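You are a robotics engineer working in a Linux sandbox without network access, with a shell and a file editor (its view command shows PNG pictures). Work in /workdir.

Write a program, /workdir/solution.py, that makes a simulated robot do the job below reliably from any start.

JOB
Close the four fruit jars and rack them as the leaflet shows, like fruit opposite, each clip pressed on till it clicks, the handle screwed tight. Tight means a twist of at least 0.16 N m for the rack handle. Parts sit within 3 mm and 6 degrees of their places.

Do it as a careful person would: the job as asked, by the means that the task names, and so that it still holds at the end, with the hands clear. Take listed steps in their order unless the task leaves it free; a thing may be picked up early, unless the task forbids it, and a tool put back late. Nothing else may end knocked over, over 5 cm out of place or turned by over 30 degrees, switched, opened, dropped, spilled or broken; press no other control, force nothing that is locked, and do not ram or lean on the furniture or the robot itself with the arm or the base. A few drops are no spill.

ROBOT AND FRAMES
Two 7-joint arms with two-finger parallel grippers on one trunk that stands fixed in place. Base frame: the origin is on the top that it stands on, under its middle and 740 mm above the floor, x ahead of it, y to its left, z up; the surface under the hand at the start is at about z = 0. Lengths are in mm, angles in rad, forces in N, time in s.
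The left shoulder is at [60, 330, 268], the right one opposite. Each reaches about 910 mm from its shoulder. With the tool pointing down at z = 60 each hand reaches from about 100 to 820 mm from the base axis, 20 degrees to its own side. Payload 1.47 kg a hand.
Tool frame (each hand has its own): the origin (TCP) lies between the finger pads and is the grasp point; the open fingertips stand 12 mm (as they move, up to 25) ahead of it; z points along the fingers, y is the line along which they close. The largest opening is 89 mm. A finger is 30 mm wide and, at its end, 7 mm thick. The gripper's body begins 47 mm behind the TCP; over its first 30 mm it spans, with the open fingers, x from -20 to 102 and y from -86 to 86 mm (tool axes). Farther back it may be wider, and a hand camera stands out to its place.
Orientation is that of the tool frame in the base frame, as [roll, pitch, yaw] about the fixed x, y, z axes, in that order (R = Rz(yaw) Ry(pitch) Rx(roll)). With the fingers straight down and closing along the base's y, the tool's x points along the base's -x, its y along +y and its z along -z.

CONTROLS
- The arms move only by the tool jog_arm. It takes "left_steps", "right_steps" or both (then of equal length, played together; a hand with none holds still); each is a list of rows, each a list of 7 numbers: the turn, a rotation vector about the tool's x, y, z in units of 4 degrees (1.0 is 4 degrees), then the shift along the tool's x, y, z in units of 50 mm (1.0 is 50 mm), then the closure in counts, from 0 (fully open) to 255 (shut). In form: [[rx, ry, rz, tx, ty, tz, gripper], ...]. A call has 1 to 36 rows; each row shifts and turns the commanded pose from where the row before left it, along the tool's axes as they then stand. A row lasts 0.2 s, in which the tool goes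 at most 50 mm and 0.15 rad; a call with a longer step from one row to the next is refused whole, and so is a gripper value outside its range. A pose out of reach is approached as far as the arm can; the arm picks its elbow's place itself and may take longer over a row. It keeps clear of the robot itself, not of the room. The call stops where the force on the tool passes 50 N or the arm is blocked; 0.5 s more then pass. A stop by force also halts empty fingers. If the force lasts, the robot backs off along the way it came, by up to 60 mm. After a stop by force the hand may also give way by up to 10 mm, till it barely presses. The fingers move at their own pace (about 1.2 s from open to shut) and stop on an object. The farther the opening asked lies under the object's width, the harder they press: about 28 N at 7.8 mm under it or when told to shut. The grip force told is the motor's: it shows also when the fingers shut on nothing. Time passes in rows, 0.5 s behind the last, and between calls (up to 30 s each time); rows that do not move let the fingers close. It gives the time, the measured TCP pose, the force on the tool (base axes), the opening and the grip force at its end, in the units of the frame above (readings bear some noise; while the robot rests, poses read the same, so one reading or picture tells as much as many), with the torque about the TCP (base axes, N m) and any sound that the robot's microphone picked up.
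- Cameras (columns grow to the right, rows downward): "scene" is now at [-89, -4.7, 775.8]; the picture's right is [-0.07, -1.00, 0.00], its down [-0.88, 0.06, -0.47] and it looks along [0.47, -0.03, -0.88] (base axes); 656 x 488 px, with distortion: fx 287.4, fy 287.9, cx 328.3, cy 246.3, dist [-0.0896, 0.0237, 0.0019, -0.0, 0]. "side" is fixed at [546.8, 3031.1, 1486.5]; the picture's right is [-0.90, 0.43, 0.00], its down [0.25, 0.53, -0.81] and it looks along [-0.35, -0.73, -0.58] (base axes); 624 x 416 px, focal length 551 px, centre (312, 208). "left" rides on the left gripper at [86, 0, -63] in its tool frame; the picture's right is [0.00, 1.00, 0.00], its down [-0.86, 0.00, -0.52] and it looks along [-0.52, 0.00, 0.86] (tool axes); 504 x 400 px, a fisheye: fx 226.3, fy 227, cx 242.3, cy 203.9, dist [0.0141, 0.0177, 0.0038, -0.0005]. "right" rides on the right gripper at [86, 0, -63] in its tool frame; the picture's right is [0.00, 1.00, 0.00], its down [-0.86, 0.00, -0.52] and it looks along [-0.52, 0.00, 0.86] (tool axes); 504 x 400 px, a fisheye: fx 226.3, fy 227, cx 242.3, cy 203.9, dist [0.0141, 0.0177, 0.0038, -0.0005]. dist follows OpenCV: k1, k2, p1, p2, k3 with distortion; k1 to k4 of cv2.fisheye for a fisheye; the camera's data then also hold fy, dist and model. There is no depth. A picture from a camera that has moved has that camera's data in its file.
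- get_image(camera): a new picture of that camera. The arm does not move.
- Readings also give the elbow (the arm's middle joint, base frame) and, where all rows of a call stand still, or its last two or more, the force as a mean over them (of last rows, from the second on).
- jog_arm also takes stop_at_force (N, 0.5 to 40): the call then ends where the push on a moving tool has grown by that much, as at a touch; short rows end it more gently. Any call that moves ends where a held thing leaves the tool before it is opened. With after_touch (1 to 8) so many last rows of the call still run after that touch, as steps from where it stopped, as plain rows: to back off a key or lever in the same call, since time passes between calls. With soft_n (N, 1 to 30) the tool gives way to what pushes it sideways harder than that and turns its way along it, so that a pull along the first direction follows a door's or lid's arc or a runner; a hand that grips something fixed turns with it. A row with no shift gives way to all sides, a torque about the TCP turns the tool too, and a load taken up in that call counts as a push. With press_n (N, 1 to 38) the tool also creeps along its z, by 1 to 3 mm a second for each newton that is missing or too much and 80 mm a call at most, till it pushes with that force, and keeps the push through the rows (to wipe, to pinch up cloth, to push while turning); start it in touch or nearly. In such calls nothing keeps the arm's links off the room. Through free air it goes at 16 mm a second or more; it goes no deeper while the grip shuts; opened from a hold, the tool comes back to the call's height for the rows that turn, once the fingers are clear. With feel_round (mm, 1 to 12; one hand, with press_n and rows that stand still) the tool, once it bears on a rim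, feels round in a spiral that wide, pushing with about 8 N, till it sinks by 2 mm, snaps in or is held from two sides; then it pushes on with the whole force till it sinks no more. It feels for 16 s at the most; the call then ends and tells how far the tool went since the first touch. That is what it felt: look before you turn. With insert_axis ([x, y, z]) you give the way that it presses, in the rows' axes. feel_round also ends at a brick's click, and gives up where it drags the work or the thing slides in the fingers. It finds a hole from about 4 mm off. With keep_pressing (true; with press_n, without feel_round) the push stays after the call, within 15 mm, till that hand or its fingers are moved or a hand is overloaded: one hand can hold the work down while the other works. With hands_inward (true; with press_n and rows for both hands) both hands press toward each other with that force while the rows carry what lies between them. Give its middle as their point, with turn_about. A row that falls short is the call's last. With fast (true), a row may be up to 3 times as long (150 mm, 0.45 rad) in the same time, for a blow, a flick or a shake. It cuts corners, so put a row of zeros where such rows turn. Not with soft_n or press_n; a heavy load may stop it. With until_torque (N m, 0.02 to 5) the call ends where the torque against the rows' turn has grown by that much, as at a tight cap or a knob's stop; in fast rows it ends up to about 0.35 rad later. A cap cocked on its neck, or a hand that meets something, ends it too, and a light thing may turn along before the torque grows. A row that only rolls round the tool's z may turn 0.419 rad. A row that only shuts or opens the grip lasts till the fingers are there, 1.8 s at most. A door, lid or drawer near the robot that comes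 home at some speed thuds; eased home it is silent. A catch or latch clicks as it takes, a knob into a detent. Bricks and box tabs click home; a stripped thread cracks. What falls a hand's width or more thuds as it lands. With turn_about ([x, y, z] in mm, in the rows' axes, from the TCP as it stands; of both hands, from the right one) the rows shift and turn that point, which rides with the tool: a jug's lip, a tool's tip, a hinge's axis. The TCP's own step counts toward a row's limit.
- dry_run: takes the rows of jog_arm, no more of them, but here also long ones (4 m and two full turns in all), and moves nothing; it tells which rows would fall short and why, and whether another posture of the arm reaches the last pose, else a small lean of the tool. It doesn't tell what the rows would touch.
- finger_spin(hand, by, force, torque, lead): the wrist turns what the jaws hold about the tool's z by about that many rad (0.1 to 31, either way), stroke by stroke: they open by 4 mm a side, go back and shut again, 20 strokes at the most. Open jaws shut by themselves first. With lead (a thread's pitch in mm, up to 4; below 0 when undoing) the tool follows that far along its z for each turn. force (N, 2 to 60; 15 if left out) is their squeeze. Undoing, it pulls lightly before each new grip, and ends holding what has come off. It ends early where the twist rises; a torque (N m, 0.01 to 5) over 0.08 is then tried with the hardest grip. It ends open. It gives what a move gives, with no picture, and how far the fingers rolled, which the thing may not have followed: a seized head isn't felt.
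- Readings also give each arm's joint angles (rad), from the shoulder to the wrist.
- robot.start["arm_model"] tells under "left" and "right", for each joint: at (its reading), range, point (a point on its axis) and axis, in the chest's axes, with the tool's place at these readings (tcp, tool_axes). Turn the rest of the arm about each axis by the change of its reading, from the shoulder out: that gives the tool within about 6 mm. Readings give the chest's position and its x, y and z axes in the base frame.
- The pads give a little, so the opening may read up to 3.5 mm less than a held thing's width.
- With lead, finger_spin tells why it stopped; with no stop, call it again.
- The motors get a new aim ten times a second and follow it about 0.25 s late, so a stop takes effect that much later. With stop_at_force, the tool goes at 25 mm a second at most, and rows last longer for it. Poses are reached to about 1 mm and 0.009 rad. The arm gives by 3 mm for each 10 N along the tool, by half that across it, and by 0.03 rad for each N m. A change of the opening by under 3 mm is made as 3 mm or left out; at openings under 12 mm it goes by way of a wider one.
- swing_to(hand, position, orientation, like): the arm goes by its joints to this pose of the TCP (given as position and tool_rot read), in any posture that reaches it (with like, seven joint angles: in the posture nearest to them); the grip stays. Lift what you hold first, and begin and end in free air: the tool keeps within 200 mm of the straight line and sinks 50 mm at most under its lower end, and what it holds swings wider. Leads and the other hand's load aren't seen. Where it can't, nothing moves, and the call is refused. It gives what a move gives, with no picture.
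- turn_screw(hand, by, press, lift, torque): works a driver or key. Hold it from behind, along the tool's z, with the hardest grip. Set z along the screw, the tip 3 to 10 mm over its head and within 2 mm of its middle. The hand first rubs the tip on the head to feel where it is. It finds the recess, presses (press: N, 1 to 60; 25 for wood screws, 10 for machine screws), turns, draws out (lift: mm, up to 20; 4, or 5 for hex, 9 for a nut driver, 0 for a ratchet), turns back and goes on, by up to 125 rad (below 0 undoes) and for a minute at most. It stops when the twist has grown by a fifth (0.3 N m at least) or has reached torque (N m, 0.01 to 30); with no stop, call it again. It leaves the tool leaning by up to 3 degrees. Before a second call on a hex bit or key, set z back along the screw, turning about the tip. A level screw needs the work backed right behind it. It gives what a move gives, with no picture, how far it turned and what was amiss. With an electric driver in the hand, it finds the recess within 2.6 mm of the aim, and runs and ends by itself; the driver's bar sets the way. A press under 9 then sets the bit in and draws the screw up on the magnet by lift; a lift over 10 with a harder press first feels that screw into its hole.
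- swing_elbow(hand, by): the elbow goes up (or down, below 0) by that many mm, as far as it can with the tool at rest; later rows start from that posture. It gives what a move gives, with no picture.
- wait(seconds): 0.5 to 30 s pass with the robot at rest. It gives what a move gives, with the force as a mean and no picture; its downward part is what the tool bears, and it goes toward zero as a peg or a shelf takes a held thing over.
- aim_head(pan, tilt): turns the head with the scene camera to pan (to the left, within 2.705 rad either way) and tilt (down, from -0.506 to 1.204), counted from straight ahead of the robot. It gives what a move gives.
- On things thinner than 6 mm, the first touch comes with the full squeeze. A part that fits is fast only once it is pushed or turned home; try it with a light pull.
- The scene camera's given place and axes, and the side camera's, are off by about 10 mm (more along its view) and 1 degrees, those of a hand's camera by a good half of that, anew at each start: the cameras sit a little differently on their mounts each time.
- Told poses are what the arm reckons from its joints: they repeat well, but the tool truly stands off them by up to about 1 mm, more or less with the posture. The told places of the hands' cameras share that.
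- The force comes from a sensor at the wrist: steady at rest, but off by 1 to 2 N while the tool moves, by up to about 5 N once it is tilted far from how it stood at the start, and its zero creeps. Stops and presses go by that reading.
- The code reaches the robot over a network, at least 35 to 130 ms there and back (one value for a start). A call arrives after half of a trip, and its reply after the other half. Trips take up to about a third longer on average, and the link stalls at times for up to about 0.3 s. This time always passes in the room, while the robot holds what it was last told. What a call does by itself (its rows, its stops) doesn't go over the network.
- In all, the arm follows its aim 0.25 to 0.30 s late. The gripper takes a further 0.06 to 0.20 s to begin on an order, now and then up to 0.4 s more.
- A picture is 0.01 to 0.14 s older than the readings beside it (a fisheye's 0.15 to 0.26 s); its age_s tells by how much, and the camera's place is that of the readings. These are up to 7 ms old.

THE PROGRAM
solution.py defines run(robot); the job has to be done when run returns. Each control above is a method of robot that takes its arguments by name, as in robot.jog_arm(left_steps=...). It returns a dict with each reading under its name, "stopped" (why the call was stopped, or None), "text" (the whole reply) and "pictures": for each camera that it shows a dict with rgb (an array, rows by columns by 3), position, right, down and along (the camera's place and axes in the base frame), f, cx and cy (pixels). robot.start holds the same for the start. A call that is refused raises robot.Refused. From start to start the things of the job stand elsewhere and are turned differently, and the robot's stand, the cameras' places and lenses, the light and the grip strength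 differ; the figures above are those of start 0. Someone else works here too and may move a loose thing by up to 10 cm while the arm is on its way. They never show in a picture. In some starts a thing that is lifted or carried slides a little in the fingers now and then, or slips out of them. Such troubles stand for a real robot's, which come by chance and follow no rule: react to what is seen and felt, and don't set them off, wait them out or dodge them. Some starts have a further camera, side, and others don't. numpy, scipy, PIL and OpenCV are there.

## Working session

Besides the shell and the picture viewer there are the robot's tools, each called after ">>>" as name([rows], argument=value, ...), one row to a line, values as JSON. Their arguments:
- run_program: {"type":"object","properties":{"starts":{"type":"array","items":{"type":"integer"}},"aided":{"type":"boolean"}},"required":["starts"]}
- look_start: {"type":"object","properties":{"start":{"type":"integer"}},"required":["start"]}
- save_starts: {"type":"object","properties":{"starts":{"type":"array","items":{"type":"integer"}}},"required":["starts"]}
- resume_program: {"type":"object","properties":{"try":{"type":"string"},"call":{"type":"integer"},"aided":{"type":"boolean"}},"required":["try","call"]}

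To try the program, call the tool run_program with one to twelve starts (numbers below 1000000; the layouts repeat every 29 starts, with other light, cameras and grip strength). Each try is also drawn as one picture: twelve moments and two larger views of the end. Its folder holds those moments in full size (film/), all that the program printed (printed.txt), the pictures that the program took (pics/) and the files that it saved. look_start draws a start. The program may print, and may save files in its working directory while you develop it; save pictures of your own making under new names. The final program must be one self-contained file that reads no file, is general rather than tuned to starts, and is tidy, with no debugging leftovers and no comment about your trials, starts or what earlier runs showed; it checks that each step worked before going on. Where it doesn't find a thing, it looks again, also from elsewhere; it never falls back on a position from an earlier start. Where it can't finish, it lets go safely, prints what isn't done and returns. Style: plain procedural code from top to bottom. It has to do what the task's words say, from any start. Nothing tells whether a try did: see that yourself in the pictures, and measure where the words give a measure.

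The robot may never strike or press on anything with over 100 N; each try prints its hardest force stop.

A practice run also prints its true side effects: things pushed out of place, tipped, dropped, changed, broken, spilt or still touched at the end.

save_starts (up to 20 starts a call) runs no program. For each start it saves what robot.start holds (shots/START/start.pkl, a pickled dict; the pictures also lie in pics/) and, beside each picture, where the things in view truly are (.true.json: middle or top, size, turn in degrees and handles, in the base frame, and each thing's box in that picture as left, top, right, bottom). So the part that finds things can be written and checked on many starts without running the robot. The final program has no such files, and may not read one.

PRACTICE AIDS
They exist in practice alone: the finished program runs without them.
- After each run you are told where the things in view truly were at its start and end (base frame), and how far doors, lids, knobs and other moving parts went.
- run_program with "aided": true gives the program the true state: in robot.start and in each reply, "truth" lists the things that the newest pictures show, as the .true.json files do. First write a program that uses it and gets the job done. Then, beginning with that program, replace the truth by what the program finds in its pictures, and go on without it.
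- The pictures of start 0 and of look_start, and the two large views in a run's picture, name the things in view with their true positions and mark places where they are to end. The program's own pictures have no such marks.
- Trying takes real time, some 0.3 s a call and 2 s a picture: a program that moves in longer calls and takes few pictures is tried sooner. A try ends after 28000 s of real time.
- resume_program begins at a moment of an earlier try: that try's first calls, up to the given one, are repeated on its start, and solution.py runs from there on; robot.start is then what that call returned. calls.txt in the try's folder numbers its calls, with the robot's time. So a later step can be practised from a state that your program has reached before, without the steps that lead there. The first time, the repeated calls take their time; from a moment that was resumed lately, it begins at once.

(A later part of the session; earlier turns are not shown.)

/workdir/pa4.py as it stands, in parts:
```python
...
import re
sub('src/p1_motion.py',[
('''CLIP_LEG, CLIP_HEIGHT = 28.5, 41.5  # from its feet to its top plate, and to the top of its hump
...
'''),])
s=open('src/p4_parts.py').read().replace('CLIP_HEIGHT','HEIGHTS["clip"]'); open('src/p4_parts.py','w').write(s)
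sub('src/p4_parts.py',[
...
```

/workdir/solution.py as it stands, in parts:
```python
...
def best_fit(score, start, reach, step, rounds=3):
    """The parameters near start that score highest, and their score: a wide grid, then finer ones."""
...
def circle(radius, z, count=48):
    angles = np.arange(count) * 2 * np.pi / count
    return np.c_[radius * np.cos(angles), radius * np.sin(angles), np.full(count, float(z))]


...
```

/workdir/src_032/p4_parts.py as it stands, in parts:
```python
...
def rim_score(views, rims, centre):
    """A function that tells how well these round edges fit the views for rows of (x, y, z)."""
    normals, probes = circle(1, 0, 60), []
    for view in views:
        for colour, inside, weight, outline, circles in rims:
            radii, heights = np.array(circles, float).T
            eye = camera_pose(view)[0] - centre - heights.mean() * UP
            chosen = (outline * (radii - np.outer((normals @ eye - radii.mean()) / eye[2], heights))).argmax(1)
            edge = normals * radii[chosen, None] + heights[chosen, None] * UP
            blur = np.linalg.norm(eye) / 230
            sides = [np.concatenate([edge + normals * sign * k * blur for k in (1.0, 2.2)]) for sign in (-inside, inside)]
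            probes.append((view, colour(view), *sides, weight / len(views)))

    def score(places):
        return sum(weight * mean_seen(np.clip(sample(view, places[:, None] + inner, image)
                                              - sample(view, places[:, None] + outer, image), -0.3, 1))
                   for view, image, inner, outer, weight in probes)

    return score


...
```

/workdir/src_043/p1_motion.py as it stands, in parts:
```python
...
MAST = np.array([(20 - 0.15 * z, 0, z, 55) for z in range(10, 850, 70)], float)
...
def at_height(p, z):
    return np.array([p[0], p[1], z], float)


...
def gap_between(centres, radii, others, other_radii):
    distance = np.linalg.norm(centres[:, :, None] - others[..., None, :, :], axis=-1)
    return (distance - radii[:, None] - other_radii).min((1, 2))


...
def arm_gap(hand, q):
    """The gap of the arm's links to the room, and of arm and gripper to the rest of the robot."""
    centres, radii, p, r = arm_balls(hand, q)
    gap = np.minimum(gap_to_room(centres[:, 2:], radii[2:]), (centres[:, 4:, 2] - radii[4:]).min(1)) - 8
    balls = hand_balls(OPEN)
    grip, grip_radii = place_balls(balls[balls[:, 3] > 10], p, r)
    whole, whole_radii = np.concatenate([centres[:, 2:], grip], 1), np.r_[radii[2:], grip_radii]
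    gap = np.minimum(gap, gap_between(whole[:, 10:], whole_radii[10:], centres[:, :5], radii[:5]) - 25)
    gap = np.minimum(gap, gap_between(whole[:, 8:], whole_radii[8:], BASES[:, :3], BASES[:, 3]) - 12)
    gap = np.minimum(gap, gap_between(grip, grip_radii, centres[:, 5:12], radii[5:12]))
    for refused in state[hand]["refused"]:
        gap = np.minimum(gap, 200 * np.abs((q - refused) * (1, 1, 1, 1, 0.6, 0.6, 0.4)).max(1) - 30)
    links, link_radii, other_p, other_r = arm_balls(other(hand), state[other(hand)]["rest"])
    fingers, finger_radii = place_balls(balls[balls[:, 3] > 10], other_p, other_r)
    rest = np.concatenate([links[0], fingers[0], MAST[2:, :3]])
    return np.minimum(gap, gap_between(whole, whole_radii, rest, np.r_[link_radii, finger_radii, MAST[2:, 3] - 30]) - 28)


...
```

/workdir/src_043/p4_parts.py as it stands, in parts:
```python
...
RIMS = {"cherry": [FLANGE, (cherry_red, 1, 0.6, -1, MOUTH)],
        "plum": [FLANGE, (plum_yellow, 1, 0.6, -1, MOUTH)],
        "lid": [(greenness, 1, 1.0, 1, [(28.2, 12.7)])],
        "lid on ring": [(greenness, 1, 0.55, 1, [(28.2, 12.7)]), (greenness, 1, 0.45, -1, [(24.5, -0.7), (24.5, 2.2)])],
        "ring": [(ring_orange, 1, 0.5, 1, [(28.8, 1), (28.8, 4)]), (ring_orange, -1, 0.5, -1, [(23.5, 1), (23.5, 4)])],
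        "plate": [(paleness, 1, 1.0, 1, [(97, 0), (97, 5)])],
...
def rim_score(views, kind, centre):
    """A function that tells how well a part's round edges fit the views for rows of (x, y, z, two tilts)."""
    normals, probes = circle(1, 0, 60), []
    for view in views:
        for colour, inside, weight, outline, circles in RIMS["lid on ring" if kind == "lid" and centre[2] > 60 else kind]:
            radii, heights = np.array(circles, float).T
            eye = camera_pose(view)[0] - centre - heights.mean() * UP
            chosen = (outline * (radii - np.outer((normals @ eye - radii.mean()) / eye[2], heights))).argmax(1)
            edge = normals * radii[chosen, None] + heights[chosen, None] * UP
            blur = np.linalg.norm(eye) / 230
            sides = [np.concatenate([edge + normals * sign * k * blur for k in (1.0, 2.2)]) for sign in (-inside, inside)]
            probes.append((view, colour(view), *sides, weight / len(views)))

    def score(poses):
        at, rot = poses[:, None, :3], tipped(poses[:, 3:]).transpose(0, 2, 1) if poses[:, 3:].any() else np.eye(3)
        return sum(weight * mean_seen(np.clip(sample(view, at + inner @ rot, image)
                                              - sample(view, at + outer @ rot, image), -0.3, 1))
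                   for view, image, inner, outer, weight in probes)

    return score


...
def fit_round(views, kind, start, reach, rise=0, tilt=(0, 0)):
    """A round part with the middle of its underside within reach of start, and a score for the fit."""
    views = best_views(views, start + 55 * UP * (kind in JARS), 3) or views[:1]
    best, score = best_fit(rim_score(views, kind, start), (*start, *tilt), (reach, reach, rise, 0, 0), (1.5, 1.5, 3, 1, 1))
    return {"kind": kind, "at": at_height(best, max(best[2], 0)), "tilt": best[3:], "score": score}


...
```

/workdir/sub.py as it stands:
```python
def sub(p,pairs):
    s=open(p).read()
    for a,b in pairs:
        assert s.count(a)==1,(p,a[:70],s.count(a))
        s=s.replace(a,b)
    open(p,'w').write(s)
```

>>> run_program(starts=[140,141,142,143,144,145,146,147,148,149,150,151], aided=true)

```text
start 140: the program ran to its end; ended at 1126 s after 771 calls; force stops 0; side effects: none; picture: runs/043_start140/film.png
truly, at the start (base frame, mm): preserving rack middle [395.0, -223.0, 15.0], turned -88.0 degrees; cherry jar middle [107.0, -21.0, 35.0], turned -2.0 degrees; rubber ring middle [298.0, -476.0, 18.0], turned -99.0 degrees; glass lid middle [285.0, 174.0, 7.0], turned -3.0 degrees; yellow plum jar middle [231.0, -222.0, 35.0], turned -149.0 degrees; rubber ring middle [283.0, -565.0, 18.0], turned -99.0 degrees; glass lid middle [476.0, 156.0, 7.0], turned 126.0 degrees; cherry jar middle [333.0, 73.0, 35.0], turned -128.0 degrees; rubber ring middle [386.0, -490.0, 18.0], turned -99.0 degrees; glass lid middle [286.0, -46.0, 7.0], turned 110.0 degrees; yellow plum jar middle [447.0, 41.0, 35.0], turned 166.0 degrees; rubber ring middle [372.0, -579.0, 18.0], turned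 -99.0 degrees; glass lid middle [184.0, -133.0, 7.0], turned -4.0 degrees; spring clip middle [486.0, -433.0, 21.0], turned 6.0 degrees; spring clip middle [586.0, -626.0, 8.0], turned 154.0 degrees; spring clip middle [613.0, -522.0, 8.0], turned 150.0 degrees
truly, at the end (base frame, mm): preserving rack middle [395.0, -223.0, 15.0], turned -88.0 degrees; cherry jar middle [353.0, -268.0, 43.0], turned -70.0 degrees; rubber ring middle [439.0, -176.0, 70.0], turned -45.0 degrees; glass lid middle [439.0, -176.0, 78.0], turned -51.0 degrees; yellow plum jar middle [442.0, -265.0, 43.0], turned -157.0 degrees; rubber ring middle [353.0, -268.0, 70.0], turned -26.0 degrees; glass lid middle [351.0, -180.0, 78.0], turned 98.0 degrees; cherry jar middle [438.0, -176.0, 43.0], turned -155.0 degrees; rubber ring middle [352.0, -180.0, 70.0], turned -46.0 degrees; glass lid middle [354.0, -269.0, 78.0], turned 61.0 degrees; yellow plum jar middle [351.0, -180.0, 43.0], turned 157.0 degrees; rubber ring middle [442.0, -265.0, 70.0], turned -46.0 degrees; glass lid middle [442.0, -265.0, 78.0], turned -72.0 degrees; spring clip middle [438.0, -176.0, 79.0], turned -88.0 degrees; spring clip middle [442.0, -265.0, 79.0], turned 92.0 degrees; spring clip middle [351.0, -180.0, 79.0], turned 92.0 degrees

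start 141: the program ran to its end; ended at 1548 s after 1027 calls; force stops 0; side effects: none; picture: runs/043_start141/film.png
truly, at the start (base frame, mm): preserving rack middle [407.0, -273.0, 15.0], turned -93.0 degrees; cherry jar middle [173.0, -230.0, 35.0], turned 77.0 degrees; rubber ring middle [278.0, -490.0, 18.0], turned -97.0 degrees; glass lid middle [236.0, -101.0, 7.0], turned -2.0 degrees; yellow plum jar middle [232.0, -335.0, 35.0], turned 84.0 degrees; rubber ring middle [267.0, -579.0, 18.0], turned -97.0 degrees; glass lid middle [459.0, 95.0, 7.0], turned -12.0 degrees; cherry jar middle [190.0, 19.0, 35.0], turned 170.0 degrees; rubber ring middle [368.0, -501.0, 18.0], turned -97.0 degrees; glass lid middle [463.0, -111.0, 7.0], turned 21.0 degrees; yellow plum jar middle [317.0, 60.0, 35.0], turned -97.0 degrees; rubber ring middle [356.0, -591.0, 18.0], turned -97.0 degrees; glass lid middle [373.0, -83.0, 7.0], turned -117.0 degrees; spring clip middle [640.0, -673.0, 8.0], turned 20.0 degrees; spring clip middle [473.0, -474.0, 8.0], turned 26.0 degrees; spring clip middle [550.0, -608.0, 8.0], turned 168.0 degrees
truly, at the end (base frame, mm): preserving rack middle [408.0, -273.0, 15.0], turned -93.0 degrees; cherry jar middle [361.0, -314.0, 43.0], turned 146.0 degrees; rubber ring middle [454.0, -231.0, 70.0], turned 80.0 degrees; glass lid middle [362.0, -314.0, 78.0], turned -55.0 degrees; yellow plum jar middle [450.0, -320.0, 43.0], turned 134.0 degrees; rubber ring middle [362.0, -314.0, 70.0], turned -27.0 degrees; glass lid middle [454.0, -231.0, 78.0], turned -46.0 degrees; cherry jar middle [454.0, -231.0, 43.0], turned 117.0 degrees; rubber ring middle [367.0, -225.0, 70.0], turned -90.0 degrees;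 glass lid middle [449.0, -321.0, 78.0], turned 8.0 degrees; yellow plum jar middle [367.0, -226.0, 43.0], turned -129.0 degrees; rubber ring middle [449.0, -320.0, 70.0], turned -53.0 degrees; glass lid middle [367.0, -226.0, 78.0], turned -130.0 degrees; spring clip middle [361.0, -314.0, 79.0], turned -93.0 degrees; spring clip middle [454.0, -231.0, 79.0], turned 87.0 degrees; spring clip middle [367.0, -226.0, 79.0], turned 87.0 degrees
Starting a step over: the plum has slipped out of the fingers.
Starting a step over: the ring has slipped out of the fingers.
Starting a step over: the ring has slipped out of the fingers.
Starting a step over: the ring isn't between the fingers.
Starting a step over: the handle isn't where it was.
Starting a step over: the handle has slipped out of the fingers.

start 142: the program ran to its end; ended at 1427 s after 926 calls; force stops 0; side effects: none; picture: runs/043_start142/film.png
truly, at the start (base frame, mm): preserving rack middle [332.0, -60.0, 15.0], turned 0.0 degrees; cherry jar middle [164.0, 57.0, 35.0], turned 5.0 degrees; rubber ring middle [259.0, -230.0, 18.0], turned -90.0 degrees; glass lid middle [287.0, 244.0, 7.0], turned 178.0 degrees; yellow plum jar middle [290.0, 93.0, 35.0], turned -81.0 degrees; rubber ring middle [259.0, -320.0, 18.0], turned -90.0 degrees; glass lid middle [422.0, 375.0, 7.0], turned 13.0 degrees; cherry jar middle [197.0, 407.0, 35.0], turned 155.0 degrees; rubber ring middle [349.0, -230.0, 18.0], turned -90.0 degrees; glass lid middle [450.0, 146.0, 7.0], turned -94.0 degrees; yellow plum jar middle [201.0, 216.0, 35.0], turned 160.0 degrees; rubber ring middle [349.0, -320.0, 18.0], turned -90.0 degrees; glass lid middle [402.0, 237.0, 7.0], turned -90.0 degrees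; spring clip middle [480.0, -421.0, 8.0], turned 46.0 degrees; spring clip middle [450.0, -296.0, 8.0], turned 66.0 degrees; spring clip middle [177.0, -97.0, 8.0], turned 147.0 degrees
truly, at the end (base frame, mm): preserving rack middle [332.0, -60.0, 15.0], turned 0.0 degrees; cherry jar middle [289.0, -104.0, 43.0], turned -86.0 degrees; rubber ring middle [376.0, -16.0, 70.0], turned -59.0 degrees; glass lid middle [288.0, -16.0, 78.0], turned 147.0 degrees; yellow plum jar middle [377.0, -104.0, 43.0], turned -71.0 degrees; rubber ring middle [377.0, -105.0, 70.0], turned -80.0 degrees; glass lid middle [375.0, -16.0, 78.0], turned 23.0 degrees; cherry jar middle [375.0, -16.0, 43.0], turned 66.0 degrees; rubber ring middle [288.0, -16.0, 70.0], turned -59.0 degrees; glass lid middle [376.0, -105.0, 78.0], turned -63.0 degrees; yellow plum jar middle [289.0, -16.0, 43.0], turned 131.0 degrees; rubber ring middle [290.0, -104.0, 70.0], turned -61.0 degrees; glass lid middle [288.0, -103.0, 78.0], turned -141.0 degrees; spring clip middle [377.0, -104.0, 79.0], turned 91.0 degrees; spring clip middle [289.0, -16.0, 79.0], turned 90.0 degrees; spring clip middle [375.0, -16.0, 79.0], turned 90.0 degrees
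Starting a step over: the cherry isn't between the fingers.

start 143: the program ran to its end; ended at 1362 s after 917 calls; force stops 0; side effects: none; picture: runs/043_start143/film.png
truly, at the start (base frame, mm): preserving rack middle [371.0, -103.0, 15.0], turned -92.0 degrees; cherry jar middle [157.0, 145.0, 35.0], turned 179.0 degrees; rubber ring middle [309.0, -280.0, 18.0], turned -90.0 degrees; glass lid middle [350.0, 197.0, 7.0], turned 19.0 degrees; yellow plum jar middle [155.0, -75.0, 35.0], turned -21.0 degrees; rubber ring middle [309.0, -370.0, 18.0], turned -90.0 degrees; glass lid middle [439.0, 264.0, 7.0], turned 73.0 degrees; cherry jar middle [193.0, 13.0, 35.0], turned -78.0 degrees; rubber ring middle [399.0, -280.0, 18.0], turned -90.0 degrees; glass lid middle [333.0, 80.0, 7.0], turned 171.0 degrees; yellow plum jar middle [223.0, 246.0, 35.0], turned -50.0 degrees; rubber ring middle [399.0, -370.0, 18.0], turned -90.0 degrees; glass lid middle [425.0, 102.0, 7.0], turned 25.0 degrees; spring clip middle [146.0, -198.0, 8.0], turned 32.0 degrees; spring clip middle [492.0, -271.0, 8.0], turned 15.0 degrees; spring clip middle [519.0, -166.0, 8.0], turned 115.0 degrees
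truly, at the end (base frame, mm): preserving rack middle [371.0, -103.0, 15.0], turned -92.0 degrees; cherry jar middle [416.0, -60.0, 43.0], turned 166.0 degrees; rubber ring middle [415.0, -61.0, 70.0], turned -60.0 degrees; glass lid middle [330.0, -59.0, 78.0], turned 3.0 degrees; yellow plum jar middle [413.0, -149.0, 43.0], turned -101.0 degrees; rubber ring middle [326.0, -147.0, 70.0], turned -40.0 degrees; glass lid middle [415.0, -61.0, 78.0], turned 60.0 degrees; cherry jar middle [326.0, -147.0, 43.0], turned -53.0 degrees; rubber ring middle [330.0, -58.0, 70.0], turned -41.0 degrees; glass lid middle [413.0, -149.0, 78.0], turned 159.0 degrees; yellow plum jar middle [329.0, -58.0, 43.0], turned -83.0 degrees; rubber ring middle [414.0, -148.0, 70.0], turned -60.0 degrees; glass lid middle [326.0, -147.0, 78.0], turned 13.0 degrees; spring clip middle [329.0, -58.0, 79.0], turned -92.0 degrees; spring clip middle [326.0, -147.0, 79.0], turned -92.0 degrees; spring clip middle [416.0, -60.0, 79.0], turned -92.0 degrees
Starting a step over: the plum has slipped out of the fingers.
Starting a step over: the plum has slipped out of the fingers.
Starting a step over: the plum isn't between the fingers.

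start 144: the program ran to its end; ended at 1615 s after 1180 calls; force stops 0; side effects: none; picture: runs/043_start144/film.png
truly, at the start (base frame, mm): preserving rack middle [368.0, -31.0, 15.0], turned -95.0 degrees; cherry jar middle [179.0, -12.0, 35.0], turned -153.0 degrees; rubber ring middle [174.0, -243.0, 18.0], turned -75.0 degrees; glass lid middle [176.0, 337.0, 7.0], turned 156.0 degrees; yellow plum jar middle [284.0, 266.0, 35.0], turned 118.0 degrees; rubber ring middle [198.0, -330.0, 18.0], turned -75.0 degrees; glass lid middle [387.0, 325.0, 7.0], turned 171.0 degrees; cherry jar middle [125.0, 80.0, 35.0], turned 10.0 degrees; rubber ring middle [261.0, -219.0, 18.0], turned -75.0 degrees; glass lid middle [325.0, 142.0, 7.0], turned 20.0 degrees; yellow plum jar middle [22.0, 160.0, 35.0], turned 69.0 degrees; rubber ring middle [285.0, -306.0, 18.0], turned -75.0 degrees; glass lid middle [453.0, 201.0, 7.0], turned -100.0 degrees; spring clip middle [531.0, -421.0, 8.0], turned -147.0 degrees; spring clip middle [552.0, -325.0, 8.0], turned 176.0 degrees; spring clip middle [424.0, -274.0, 8.0], turned -129.0 degrees
truly, at the end (base frame, mm): preserving rack middle [370.0, -27.0, 15.0], turned -100.0 degrees; cherry jar middle [320.0, -62.0, 43.0], turned 108.0 degrees; rubber ring middle [336.0, 23.0, 70.0], turned -54.0 degrees; glass lid middle [420.0, 8.0, 78.0], turned 95.0 degrees; yellow plum jar middle [335.0, 24.0, 43.0], turned 157.0 degrees; rubber ring middle [408.0, -78.0, 70.0], turned -27.0 degrees; glass lid middle [336.0, 23.0, 78.0], turned 149.0 degrees; cherry jar middle [421.0, 9.0, 43.0], turned -70.0 degrees; rubber ring middle [421.0, 9.0, 70.0], turned -54.0 degrees; glass lid middle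 [408.0, -78.0, 78.0], turned -1.0 degrees; yellow plum jar middle [407.0, -78.0, 43.0], turned 148.0 degrees; rubber ring middle [320.0, -62.0, 70.0], turned -57.0 degrees; glass lid middle [321.0, -62.0, 78.0], turned -141.0 degrees; spring clip middle [407.0, -78.0, 79.0], turned -99.0 degrees; spring clip middle [335.0, 24.0, 79.0], turned 79.0 degrees; spring clip middle [421.0, 9.0, 79.0], turned -101.0 degrees
Starting a step over: the plum has slipped out of the fingers.
Starting a step over: the ring doesn't sit right.
Starting a step over: the clip has slipped out of the fingers.
Starting a step over: the handle has slipped out of the fingers.

start 145: the program ran to its end; ended at 1332 s after 941 calls; force stops 0; side effects: none; picture: runs/043_start145/film.png
truly, at the start (base frame, mm): preserving rack middle [414.0, -76.0, 15.0], turned -93.0 degrees; cherry jar middle [229.0, -4.0, 35.0], turned 7.0 degrees; rubber ring middle [319.0, -286.0, 18.0], turned -89.0 degrees; glass lid middle [245.0, 129.0, 7.0], turned 82.0 degrees; yellow plum jar middle [141.0, -62.0, 35.0], turned -44.0 degrees; rubber ring middle [321.0, -376.0, 18.0], turned -89.0 degrees; glass lid middle [281.0, 316.0, 7.0], turned -94.0 degrees; cherry jar middle [424.0, 327.0, 35.0], turned -137.0 degrees; rubber ring middle [409.0, -284.0, 18.0], turned -89.0 degrees; glass lid middle [368.0, 116.0, 7.0], turned 90.0 degrees; yellow plum jar middle [147.0, 145.0, 35.0], turned 39.0 degrees; rubber ring middle [411.0, -374.0, 18.0], turned -89.0 degrees; glass lid middle [390.0, 220.0, 7.0], turned -173.0 degrees; spring clip middle [598.0, -358.0, 8.0], turned 96.0 degrees; spring clip middle [504.0, -257.0, 8.0], turned -68.0 degrees; spring clip middle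 [426.0, -494.0, 8.0], turned -141.0 degrees
truly, at the end (base frame, mm): preserving rack middle [415.0, -76.0, 15.0], turned -93.0 degrees; cherry jar middle [369.0, -117.0, 43.0], turned -86.0 degrees; rubber ring middle [375.0, -30.0, 70.0], turned -62.0 degrees; glass lid middle [369.0, -117.0, 78.0], turned 10.0 degrees; yellow plum jar middle [458.0, -122.0, 43.0], turned -58.0 degrees; rubber ring middle [458.0, -122.0, 70.0], turned -64.0 degrees; glass lid middle [463.0, -34.0, 78.0], turned -127.0 degrees; cherry jar middle [462.0, -34.0, 43.0], turned 12.0 degrees; rubber ring middle [463.0, -34.0, 70.0], turned -59.0 degrees; glass lid middle [458.0, -121.0, 78.0], turned 57.0 degrees; yellow plum jar middle [375.0, -30.0, 43.0], turned -55.0 degrees; rubber ring middle [369.0, -117.0, 70.0], turned -40.0 degrees; glass lid middle [374.0, -30.0, 78.0], turned 173.0 degrees; spring clip middle [375.0, -30.0, 79.0], turned -93.0 degrees; spring clip middle [462.0, -34.0, 79.0], turned -93.0 degrees; spring clip middle [458.0, -122.0, 79.0], turned -93.0 degrees

start 146: the program ran to its end; ended at 1348 s after 887 calls; force stops 0; side effects: none; picture: runs/043_start146/film.png
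truly, at the start (base frame, mm): preserving rack middle [361.0, -37.0, 15.0], turned -82.0 degrees; cherry jar middle [240.0, 125.0, 35.0], turned -94.0 degrees; rubber ring middle [175.0, -244.0, 18.0], turned -80.0 degrees; glass lid middle [176.0, 347.0, 7.0], turned -111.0 degrees; yellow plum jar middle [327.0, 132.0, 35.0], turned -77.0 degrees; rubber ring middle [190.0, -332.0, 18.0], turned -80.0 degrees; glass lid middle [351.0, 324.0, 7.0], turned -176.0 degrees; cherry jar middle [164.0, 231.0, 35.0], turned -59.0 degrees; rubber ring middle [264.0, -228.0, 18.0], turned -80.0 degrees; glass lid middle [422.0, 137.0, 7.0], turned -83.0 degrees; yellow plum jar middle [347.0, 243.0, 35.0], turned -78.0 degrees; rubber ring middle [279.0, -317.0, 18.0], turned -80.0 degrees; glass lid middle [444.0, 235.0, 7.0], turned -116.0 degrees; spring clip middle [138.0, -42.0, 8.0], turned 104.0 degrees; spring clip middle [529.0, -387.0, 8.0], turned -21.0 degrees; spring clip middle [431.0, -261.0, 8.0], turned -166.0 degrees
truly, at the end (base frame, mm): preserving rack middle [361.0, -36.0, 15.0], turned -82.0 degrees; cherry jar middle [324.0, -86.0, 43.0], turned -134.0 degrees; rubber ring middle [313.0, 0.0, 70.0], turned -58.0 degrees; glass lid middle [399.0, 11.0, 78.0], turned -151.0 degrees; yellow plum jar middle [410.0, -73.0, 43.0], turned -160.0 degrees; rubber ring middle [410.0, -72.0, 70.0], turned -38.0 degrees; glass lid middle [313.0, 1.0, 78.0], turned 122.0 degrees; cherry jar middle [399.0, 12.0, 43.0], turned -41.0 degrees; rubber ring middle [399.0, 12.0, 70.0], turned -41.0 degrees; glass lid middle [410.0, -72.0, 78.0], turned -65.0 degrees; yellow plum jar middle [312.0, 0.0, 43.0], turned -139.0 degrees; rubber ring middle [324.0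, -86.0, 70.0], turned -63.0 degrees; glass lid middle [323.0, -86.0, 78.0], turned -137.0 degrees; spring clip middle [399.0, 12.0, 79.0], turned -82.0 degrees; spring clip middle [324.0, -86.0, 79.0], turned -82.0 degrees; spring clip middle [312.0, 0.0, 79.0], turned -82.0 degrees
Starting a step over: the cherry isn't between the fingers.
Starting a step over: the handle isn't where it was.

start 147: the program ran to its end; ended at 1350 s after 876 calls; force stops 0; side effects: none; picture: runs/043_start147/film.png
truly, at the start (base frame, mm): preserving rack middle [389.0, -290.0, 15.0], turned -90.0 degrees; cherry jar middle [155.0, 44.0, 35.0], turned 98.0 degrees; rubber ring middle [270.0, -475.0, 18.0], turned -92.0 degrees; glass lid middle [260.0, 124.0, 7.0], turned 128.0 degrees; yellow plum jar middle [469.0, -99.0, 35.0], turned -155.0 degrees; rubber ring middle [268.0, -565.0, 18.0], turned -92.0 degrees; glass lid middle [235.0, -90.0, 7.0], turned -126.0 degrees; cherry jar middle [381.0, -30.0, 35.0], turned 178.0 degrees; rubber ring middle [360.0, -477.0, 18.0], turned -92.0 degrees; glass lid middle [194.0, -265.0, 7.0], turned 65.0 degrees; yellow plum jar middle [457.0, 119.0, 35.0], turned -24.0 degrees; rubber ring middle [358.0, -567.0, 18.0], turned -92.0 degrees; glass lid middle [482.0, -5.0, 7.0], turned -47.0 degrees; spring clip middle [511.0, -377.0, 8.0], turned -101.0 degrees; spring clip middle [206.0, -369.0, 8.0], turned -151.0 degrees; spring clip middle [459.0, -507.0, 8.0], turned 93.0 degrees
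truly, at the end (base frame, mm): preserving rack middle [389.0, -290.0, 15.0], turned -90.0 degrees; cherry jar middle [434.0, -246.0, 43.0], turned 27.0 degrees; rubber ring middle [435.0, -246.0, 70.0], turned -44.0 degrees; glass lid middle [435.0, -246.0, 78.0], turned 77.0 degrees; yellow plum jar middle [434.0, -333.0, 43.0], turned 133.0 degrees; rubber ring middle [346.0, -334.0, 70.0], turned -22.0 degrees; glass lid middle [345.0, -334.0, 78.0], turned -176.0 degrees; cherry jar middle [346.0, -334.0, 43.0], turned 88.0 degrees; rubber ring middle [345.0, -244.0, 70.0], turned -40.0 degrees; glass lid middle [435.0, -333.0, 78.0], turned 114.0 degrees; yellow plum jar middle [346.0, -244.0, 43.0], turned -114.0 degrees; rubber ring middle [435.0, -333.0, 70.0], turned -66.0 degrees; glass lid middle [345.0, -244.0, 78.0], turned -76.0 degrees; spring clip middle [346.0, -244.0, 79.0], turned 90.0 degrees; spring clip middle [434.0, -246.0, 79.0], turned -90.0 degrees; spring clip middle [346.0, -334.0, 79.0], turned 90.0 degrees

start 148: the program ran to its end; ended at 1370 s after 939 calls; force stops 0; side effects: none; picture: runs/043_start148/film.png
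truly, at the start (base frame, mm): preserving rack middle [291.0, -286.0, 15.0], turned 94.0 degrees; cherry jar middle [352.0, -127.0, 35.0], turned -178.0 degrees; rubber ring middle [309.0, -480.0, 18.0], turned -90.0 degrees; glass lid middle [150.0, 57.0, 7.0], turned 82.0 degrees; yellow plum jar middle [488.0, -219.0, 35.0], turned -175.0 degrees; rubber ring middle [309.0, -570.0, 18.0], turned -90.0 degrees; glass lid middle [250.0, 58.0, 7.0], turned -103.0 degrees; cherry jar middle [184.0, -83.0, 35.0], turned 58.0 degrees; rubber ring middle [399.0, -480.0, 18.0], turned -90.0 degrees; glass lid middle [444.0, 72.0, 7.0], turned 111.0 degrees; yellow plum jar middle [336.0, -20.0, 35.0], turned -85.0 degrees; rubber ring middle [399.0, -570.0, 18.0], turned -90.0 degrees; glass lid middle [446.0, -44.0, 7.0], turned -157.0 degrees; spring clip middle [471.0, -338.0, 8.0], turned -29.0 degrees; spring clip middle [135.0, -456.0, 8.0], turned 93.0 degrees; spring clip middle [497.0, -548.0, 8.0], turned -160.0 degrees
truly, at the end (base frame, mm): preserving rack middle [291.0, -286.0, 15.0], turned 94.0 degrees; cherry jar middle [251.0, -331.0, 43.0], turned 136.0 degrees; rubber ring middle [243.0, -245.0, 70.0], turned -37.0 degrees; glass lid middle [252.0, -331.0, 78.0], turned 17.0 degrees; yellow plum jar middle [337.0, -328.0, 43.0], turned 105.0 degrees; rubber ring middle [337.0, -327.0, 70.0], turned -35.0 degrees; glass lid middle [242.0, -245.0, 78.0], turned 71.0 degrees; cherry jar middle [333.0, -238.0, 43.0], turned 32.0 degrees; rubber ring middle [334.0, -238.0, 70.0], turned -177.0 degrees; glass lid middle [334.0, -238.0, 78.0], turned 85.0 degrees; yellow plum jar middle [243.0, -245.0, 43.0], turned -52.0 degrees; rubber ring middle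 [252.0, -332.0, 70.0], turned -35.0 degrees; glass lid middle [337.0, -328.0, 78.0], turned -164.0 degrees; spring clip middle [333.0, -238.0, 79.0], turned 93.0 degrees; spring clip middle [243.0, -245.0, 79.0], turned 93.0 degrees; spring clip middle [251.0, -331.0, 79.0], turned -87.0 degrees
Starting a step over: the plum has slipped out of the fingers.
Starting a step over: the handle has slipped out of the fingers.
Starting a step over: the handle isn't where it was.

start 149: the program ran to its end; ended at 1405 s after 979 calls; force stops 0; side effects: none; picture: runs/043_start149/film.png
truly, at the start (base frame, mm): preserving rack middle [354.0, -206.0, 15.0], turned -85.0 degrees; cherry jar middle [167.0, 21.0, 35.0], turned 145.0 degrees; rubber ring middle [238.0, -382.0, 18.0], turned -92.0 degrees; glass lid middle [388.0, 66.0, 7.0], turned -10.0 degrees; yellow plum jar middle [292.0, -24.0, 35.0], turned -78.0 degrees; rubber ring middle [235.0, -472.0, 18.0], turned -92.0 degrees; glass lid middle [278.0, 198.0, 7.0], turned 47.0 degrees; cherry jar middle [151.0, -209.0, 35.0], turned 90.0 degrees; rubber ring middle [328.0, -385.0, 18.0], turned -92.0 degrees; glass lid middle [443.0, -27.0, 7.0], turned -89.0 degrees; yellow plum jar middle [138.0, 237.0, 35.0], turned 42.0 degrees; rubber ring middle [325.0, -475.0, 18.0], turned -92.0 degrees; glass lid middle [371.0, 177.0, 7.0], turned -92.0 degrees; spring clip middle [174.0, -284.0, 8.0], turned 175.0 degrees; spring clip middle [448.0, -405.0, 21.0], turned 11.0 degrees; spring clip middle [459.0, -471.0, 8.0], turned -99.0 degrees
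truly, at the end (base frame, mm): preserving rack middle [355.0, -207.0, 15.0], turned -85.0 degrees; cherry jar middle [396.0, -160.0, 43.0], turned 99.0 degrees; rubber ring middle [396.0, -160.0, 70.0], turned -77.0 degrees; glass lid middle [314.0, -254.0, 78.0], turned -55.0 degrees; yellow plum jar middle [402.0, -248.0, 43.0], turned -124.0 degrees; rubber ring middle [315.0, -254.0, 70.0], turned -17.0 degrees; glass lid middle [396.0, -161.0, 78.0], turned -2.0 degrees; cherry jar middle [315.0, -254.0, 43.0], turned 104.0 degrees; rubber ring middle [308.0, -167.0, 70.0], turned -60.0 degrees; glass lid middle [403.0, -248.0, 78.0], turned -134.0 degrees; yellow plum jar middle [308.0, -167.0, 43.0], turned 157.0 degrees; rubber ring middle [403.0, -248.0, 70.0], turned -58.0 degrees; glass lid middle [308.0, -167.0, 78.0], turned -98.0 degrees; spring clip middle [402.0, -248.0, 79.0], turned 94.0 degrees; spring clip middle [396.0, -160.0, 79.0], turned -86.0 degrees; spring clip middle [308.0, -167.0, 79.0], turned 94.0 degrees
Starting a step over: the lid isn't between the fingers.
Starting a step over: the arm would fall short.
Starting a step over: the handle doesn't let the fingers down.
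Starting a step over: the handle doesn't let the fingers down.

start 150: the program ran to its end; ended at 1560 s after 1100 calls; force stops 0; side effects: none; picture: runs/043_start150/film.png
truly, at the start (base frame, mm): preserving rack middle [419.0, -271.0, 15.0], turned -81.0 degrees; cherry jar middle [187.0, -86.0, 35.0], turned 178.0 degrees; rubber ring middle [309.0, -480.0, 18.0], turned -90.0 degrees; glass lid middle [197.0, 75.0, 7.0], turned 14.0 degrees; yellow plum jar middle [211.0, -424.0, 35.0], turned -60.0 degrees; rubber ring middle [309.0, -570.0, 18.0], turned -90.0 degrees; glass lid middle [313.0, 72.0, 7.0], turned -1.0 degrees; cherry jar middle [317.0, -16.0, 35.0], turned -88.0 degrees; rubber ring middle [399.0, -480.0, 18.0], turned -90.0 degrees; glass lid middle [276.0, -98.0, 7.0], turned -178.0 degrees; yellow plum jar middle [409.0, 97.0, 35.0], turned -140.0 degrees; rubber ring middle [399.0, -570.0, 18.0], turned -90.0 degrees; glass lid middle [430.0, -101.0, 7.0], turned -143.0 degrees; spring clip middle [125.0, -529.0, 8.0], turned 79.0 degrees; spring clip middle [242.0, -701.0, 8.0], turned 171.0 degrees; spring clip middle [610.0, -570.0, 8.0], turned -23.0 degrees
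truly, at the end (base frame, mm): preserving rack middle [421.0, -271.0, 15.0], turned -81.0 degrees; cherry jar middle [386.0, -321.0, 43.0], turned 111.0 degrees; rubber ring middle [371.0, -235.0, 70.0], turned 55.0 degrees; glass lid middle [457.0, -221.0, 78.0], turned -47.0 degrees; yellow plum jar middle [472.0, -307.0, 43.0], turned -4.0 degrees; rubber ring middle [386.0, -321.0, 70.0], turned -52.0 degrees; glass lid middle [373.0, -235.0, 78.0], turned -45.0 degrees; cherry jar middle [458.0, -221.0, 43.0], turned -169.0 degrees; rubber ring middle [458.0, -221.0, 70.0], turned -51.0 degrees; glass lid middle [387.0, -321.0, 78.0], turned 141.0 degrees; yellow plum jar middle [372.0, -235.0, 43.0], turned -120.0 degrees; rubber ring middle [471.0, -307.0, 70.0], turned -41.0 degrees; glass lid middle [472.0, -307.0, 78.0], turned 154.0 degrees; spring clip middle [458.0, -221.0, 79.0], turned -80.0 degrees; spring clip middle [472.0, -307.0, 79.0], turned 100.0 degrees; spring clip middle [372.0, -235.0, 79.0], turned 100.0 degrees
Starting a step over: the cherry has slipped out of the fingers.
Starting a step over: the ring has slipped out of the fingers.
Starting a step over: the ring isn't between the fingers.
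Starting a step over: the clip has slipped out of the fingers.
Starting a step over: the handle isn't where it was.

start 151: the program ran to its end; ended at 1437 s after 1001 calls; force stops 0; side effects: none; picture: runs/043_start151/film.png
truly, at the start (base frame, mm): preserving rack middle [371.0, -41.0, 15.0], turned 84.0 degrees; cherry jar middle [161.0, -48.0, 35.0], turned -130.0 degrees; rubber ring middle [259.0, -230.0, 18.0], turned -90.0 degrees; glass lid middle [195.0, 259.0, 7.0], turned 56.0 degrees; yellow plum jar middle [236.0, 161.0, 35.0], turned -57.0 degrees; rubber ring middle [259.0, -320.0, 18.0], turned -90.0 degrees; glass lid middle [443.0, 374.0, 7.0], turned 90.0 degrees; cherry jar middle [100.0, 59.0, 35.0], turned 15.0 degrees; rubber ring middle [349.0, -230.0, 18.0], turned -90.0 degrees; glass lid middle [433.0, 215.0, 7.0], turned 78.0 degrees; yellow plum jar middle [437.0, 123.0, 35.0], turned 118.0 degrees; rubber ring middle [349.0, -320.0, 18.0], turned -90.0 degrees; glass lid middle [306.0, 322.0, 7.0], turned 120.0 degrees; spring clip middle [139.0, -164.0, 8.0], turned -92.0 degrees; spring clip middle [423.0, -252.0, 8.0], turned 89.0 degrees; spring clip middle [430.0, -455.0, 8.0], turned -168.0 degrees
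truly, at the end (base frame, mm): preserving rack middle [371.0, -41.0, 15.0], turned 84.0 degrees; cherry jar middle [323.0, -79.0, 43.0], turned -88.0 degrees; rubber ring middle [421.0, -2.0, 70.0], turned -65.0 degrees; glass lid middle [323.0, -79.0, 78.0], turned -1.0 degrees; yellow plum jar middle [333.0, 7.0, 43.0], turned 8.0 degrees; rubber ring middle [323.0, -79.0, 70.0], turned -69.0 degrees; glass lid middle [421.0, -1.0, 78.0], turned 33.0 degrees; cherry jar middle [420.0, -2.0, 43.0], turned -81.0 degrees; rubber ring middle [334.0, 7.0, 70.0], turned -49.0 degrees; glass lid middle [412.0, -89.0, 78.0], turned 42.0 degrees; yellow plum jar middle [412.0, -89.0, 43.0], turned 27.0 degrees; rubber ring middle [412.0, -90.0, 70.0], turned -61.0 degrees; glass lid middle [334.0, 7.0, 78.0], turned 64.0 degrees; spring clip middle [420.0, -2.0, 79.0], turned -96.0 degrees; spring clip middle [333.0, 7.0, 79.0], turned -96.0 degrees; spring clip middle [412.0, -89.0, 79.0], turned 84.0 degrees
Starting a step over: the cherry doesn't let the fingers down.
Starting a step over: the handle has slipped out of the fingers.
```

```bash
cd /workdir && cp -r src src_043 && for d in runs/043_*; do echo "${d#runs/043_} $(grep screw_down\ \( $d/trace.txt | tail -1 | cut -d'(' -f2 | cut -c1-30) snaps $(grep -c ' snap' $d/trace.txt) $(grep '^real' $d/trace.txt) $(grep -c Warn $d/printed.txt)"; done; grep -h "^   !" runs/043_*/trace.txt | grep -v "snap\|torque grew" | cut -c1-140; ls runs/043_start140 runs/043_start140/film | head -40 | tr '\n' ' '
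```

```text
start140 None [-0.08 0.09 0.26]) [0.5s] snaps 4 real 1559 cpu 51 0
start141 None [-0.06 0.18 0.24]) [0.5s] snaps 4 real 1947 cpu 75 0
start142 None [-0.06 0.06 0.23]) [0.5s] snaps 4 real 1789 cpu 68 0
start143 None [0.02 0.03 0.28]) [0.5s] snaps 4 real 1803 cpu 64 0
start144 None [0.03 0.2 0.26]) [0.5s] snaps 4 real 2332 cpu 72 0
start145 None [0.01 0.15 0.29]) [0.5s] snaps 4 real 1824 cpu 55 0
start146 None [0.08 0.02 0.26]) [0.5s] snaps 4 real 1776 cpu 59 0
start147 None [0.0 0.08 0.28]) [0.5s] snaps 4 real 1764 cpu 58 0
start148 None [-0.09 0.02 0.26]) [0.4s] snaps 4 real 1745 cpu 61 0
start149 None [0.0 0.05 0.26]) [0.5s] snaps 4 real 1885 cpu 61 0
start150 None [-0.23 0.26 0.29]) [0.5s] snaps 4 real 2001 cpu 75 0
start151 None [-0.02 0.02 0.26]) [0.5s] snaps 4 real 1908 cpu 63 0
runs/043_start140: calls.txt film film.png log.pkl pics printed.txt solution.py trace.txt  runs/043_start140/film: 00_0s.png 01_32s.png 02_73s.png 03_129s.png 04_186s.png 05_269s.png 06_373s.png 07_514s.png 08_668s.png 09_826s.png 10_969s.png 11_1126s.png 
```

```bash
cd /workdir && cat > pa8.py <<'EOF'
from sub import sub
sub('src/p1_motion.py',[
('''    return np.minimum(gap, gap_between(whole, whole_radii, rest, np.r_[link_radii, finger_radii, MAST[2:, 3] - 30]) - 28)
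''','''    rest_radii = np.r_[link_radii, finger_radii, MAST[2:, 3] - 30]
    return np.minimum(gap, gap_between(whole, whole_radii, rest, rest_radii) - 28)
'''),])
sub('src/p4_parts.py',[
('''    normals, probes = circle(1, 0, 60), []
''','''    normals, probes = circle(1, 0, 60), []
    rims = RIMS["lid on ring" if kind == "lid" and centre[2] > 60 else kind]
'''),
('''circles in RIMS["lid on ring" if kind == "lid" and centre[2] > 60 else kind]:''','''circles in rims:'''),
('''            blur = np.linalg.norm(eye) / 230
            sides = [np.concatenate([edge + normals * sign * k * blur for k in (1.0, 2.2)]) for sign in (-inside, inside)]
''','''            blur = normals * np.linalg.norm(eye) / 230
            sides = [np.concatenate([edge + sign * k * blur for k in (1.0, 2.2)]) for sign in (-inside, inside)]
'''),
('''    best, score = best_fit(rim_score(views, kind, start), (*start, *tilt), (reach, reach, rise, 0, 0), (1.5, 1.5, 3, 1, 1))
    return {"kind": kind, "at": at_height(best, max(best[2], 0)), "tilt": best[3:], "score": score}
''','''    score = rim_score(views, kind, start)
    best, fit = best_fit(score, (*start, *tilt), (reach, reach, rise, 0, 0), (1.5, 1.5, 3, 1, 1))
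    return {"kind": kind, "at": at_height(best, max(best[2], 0)), "tilt": best[3:], "score": fit}
'''),])
EOF
python pa8.py && cat src/p*.py > solution.py && python names.py solution.py | grep -v "^unused local"; grep -nE "open\(|pickle|INJECT|truth" solution.py; wc -l solution.py
```

```text
unused globals ['run']
2458 solution.py
```

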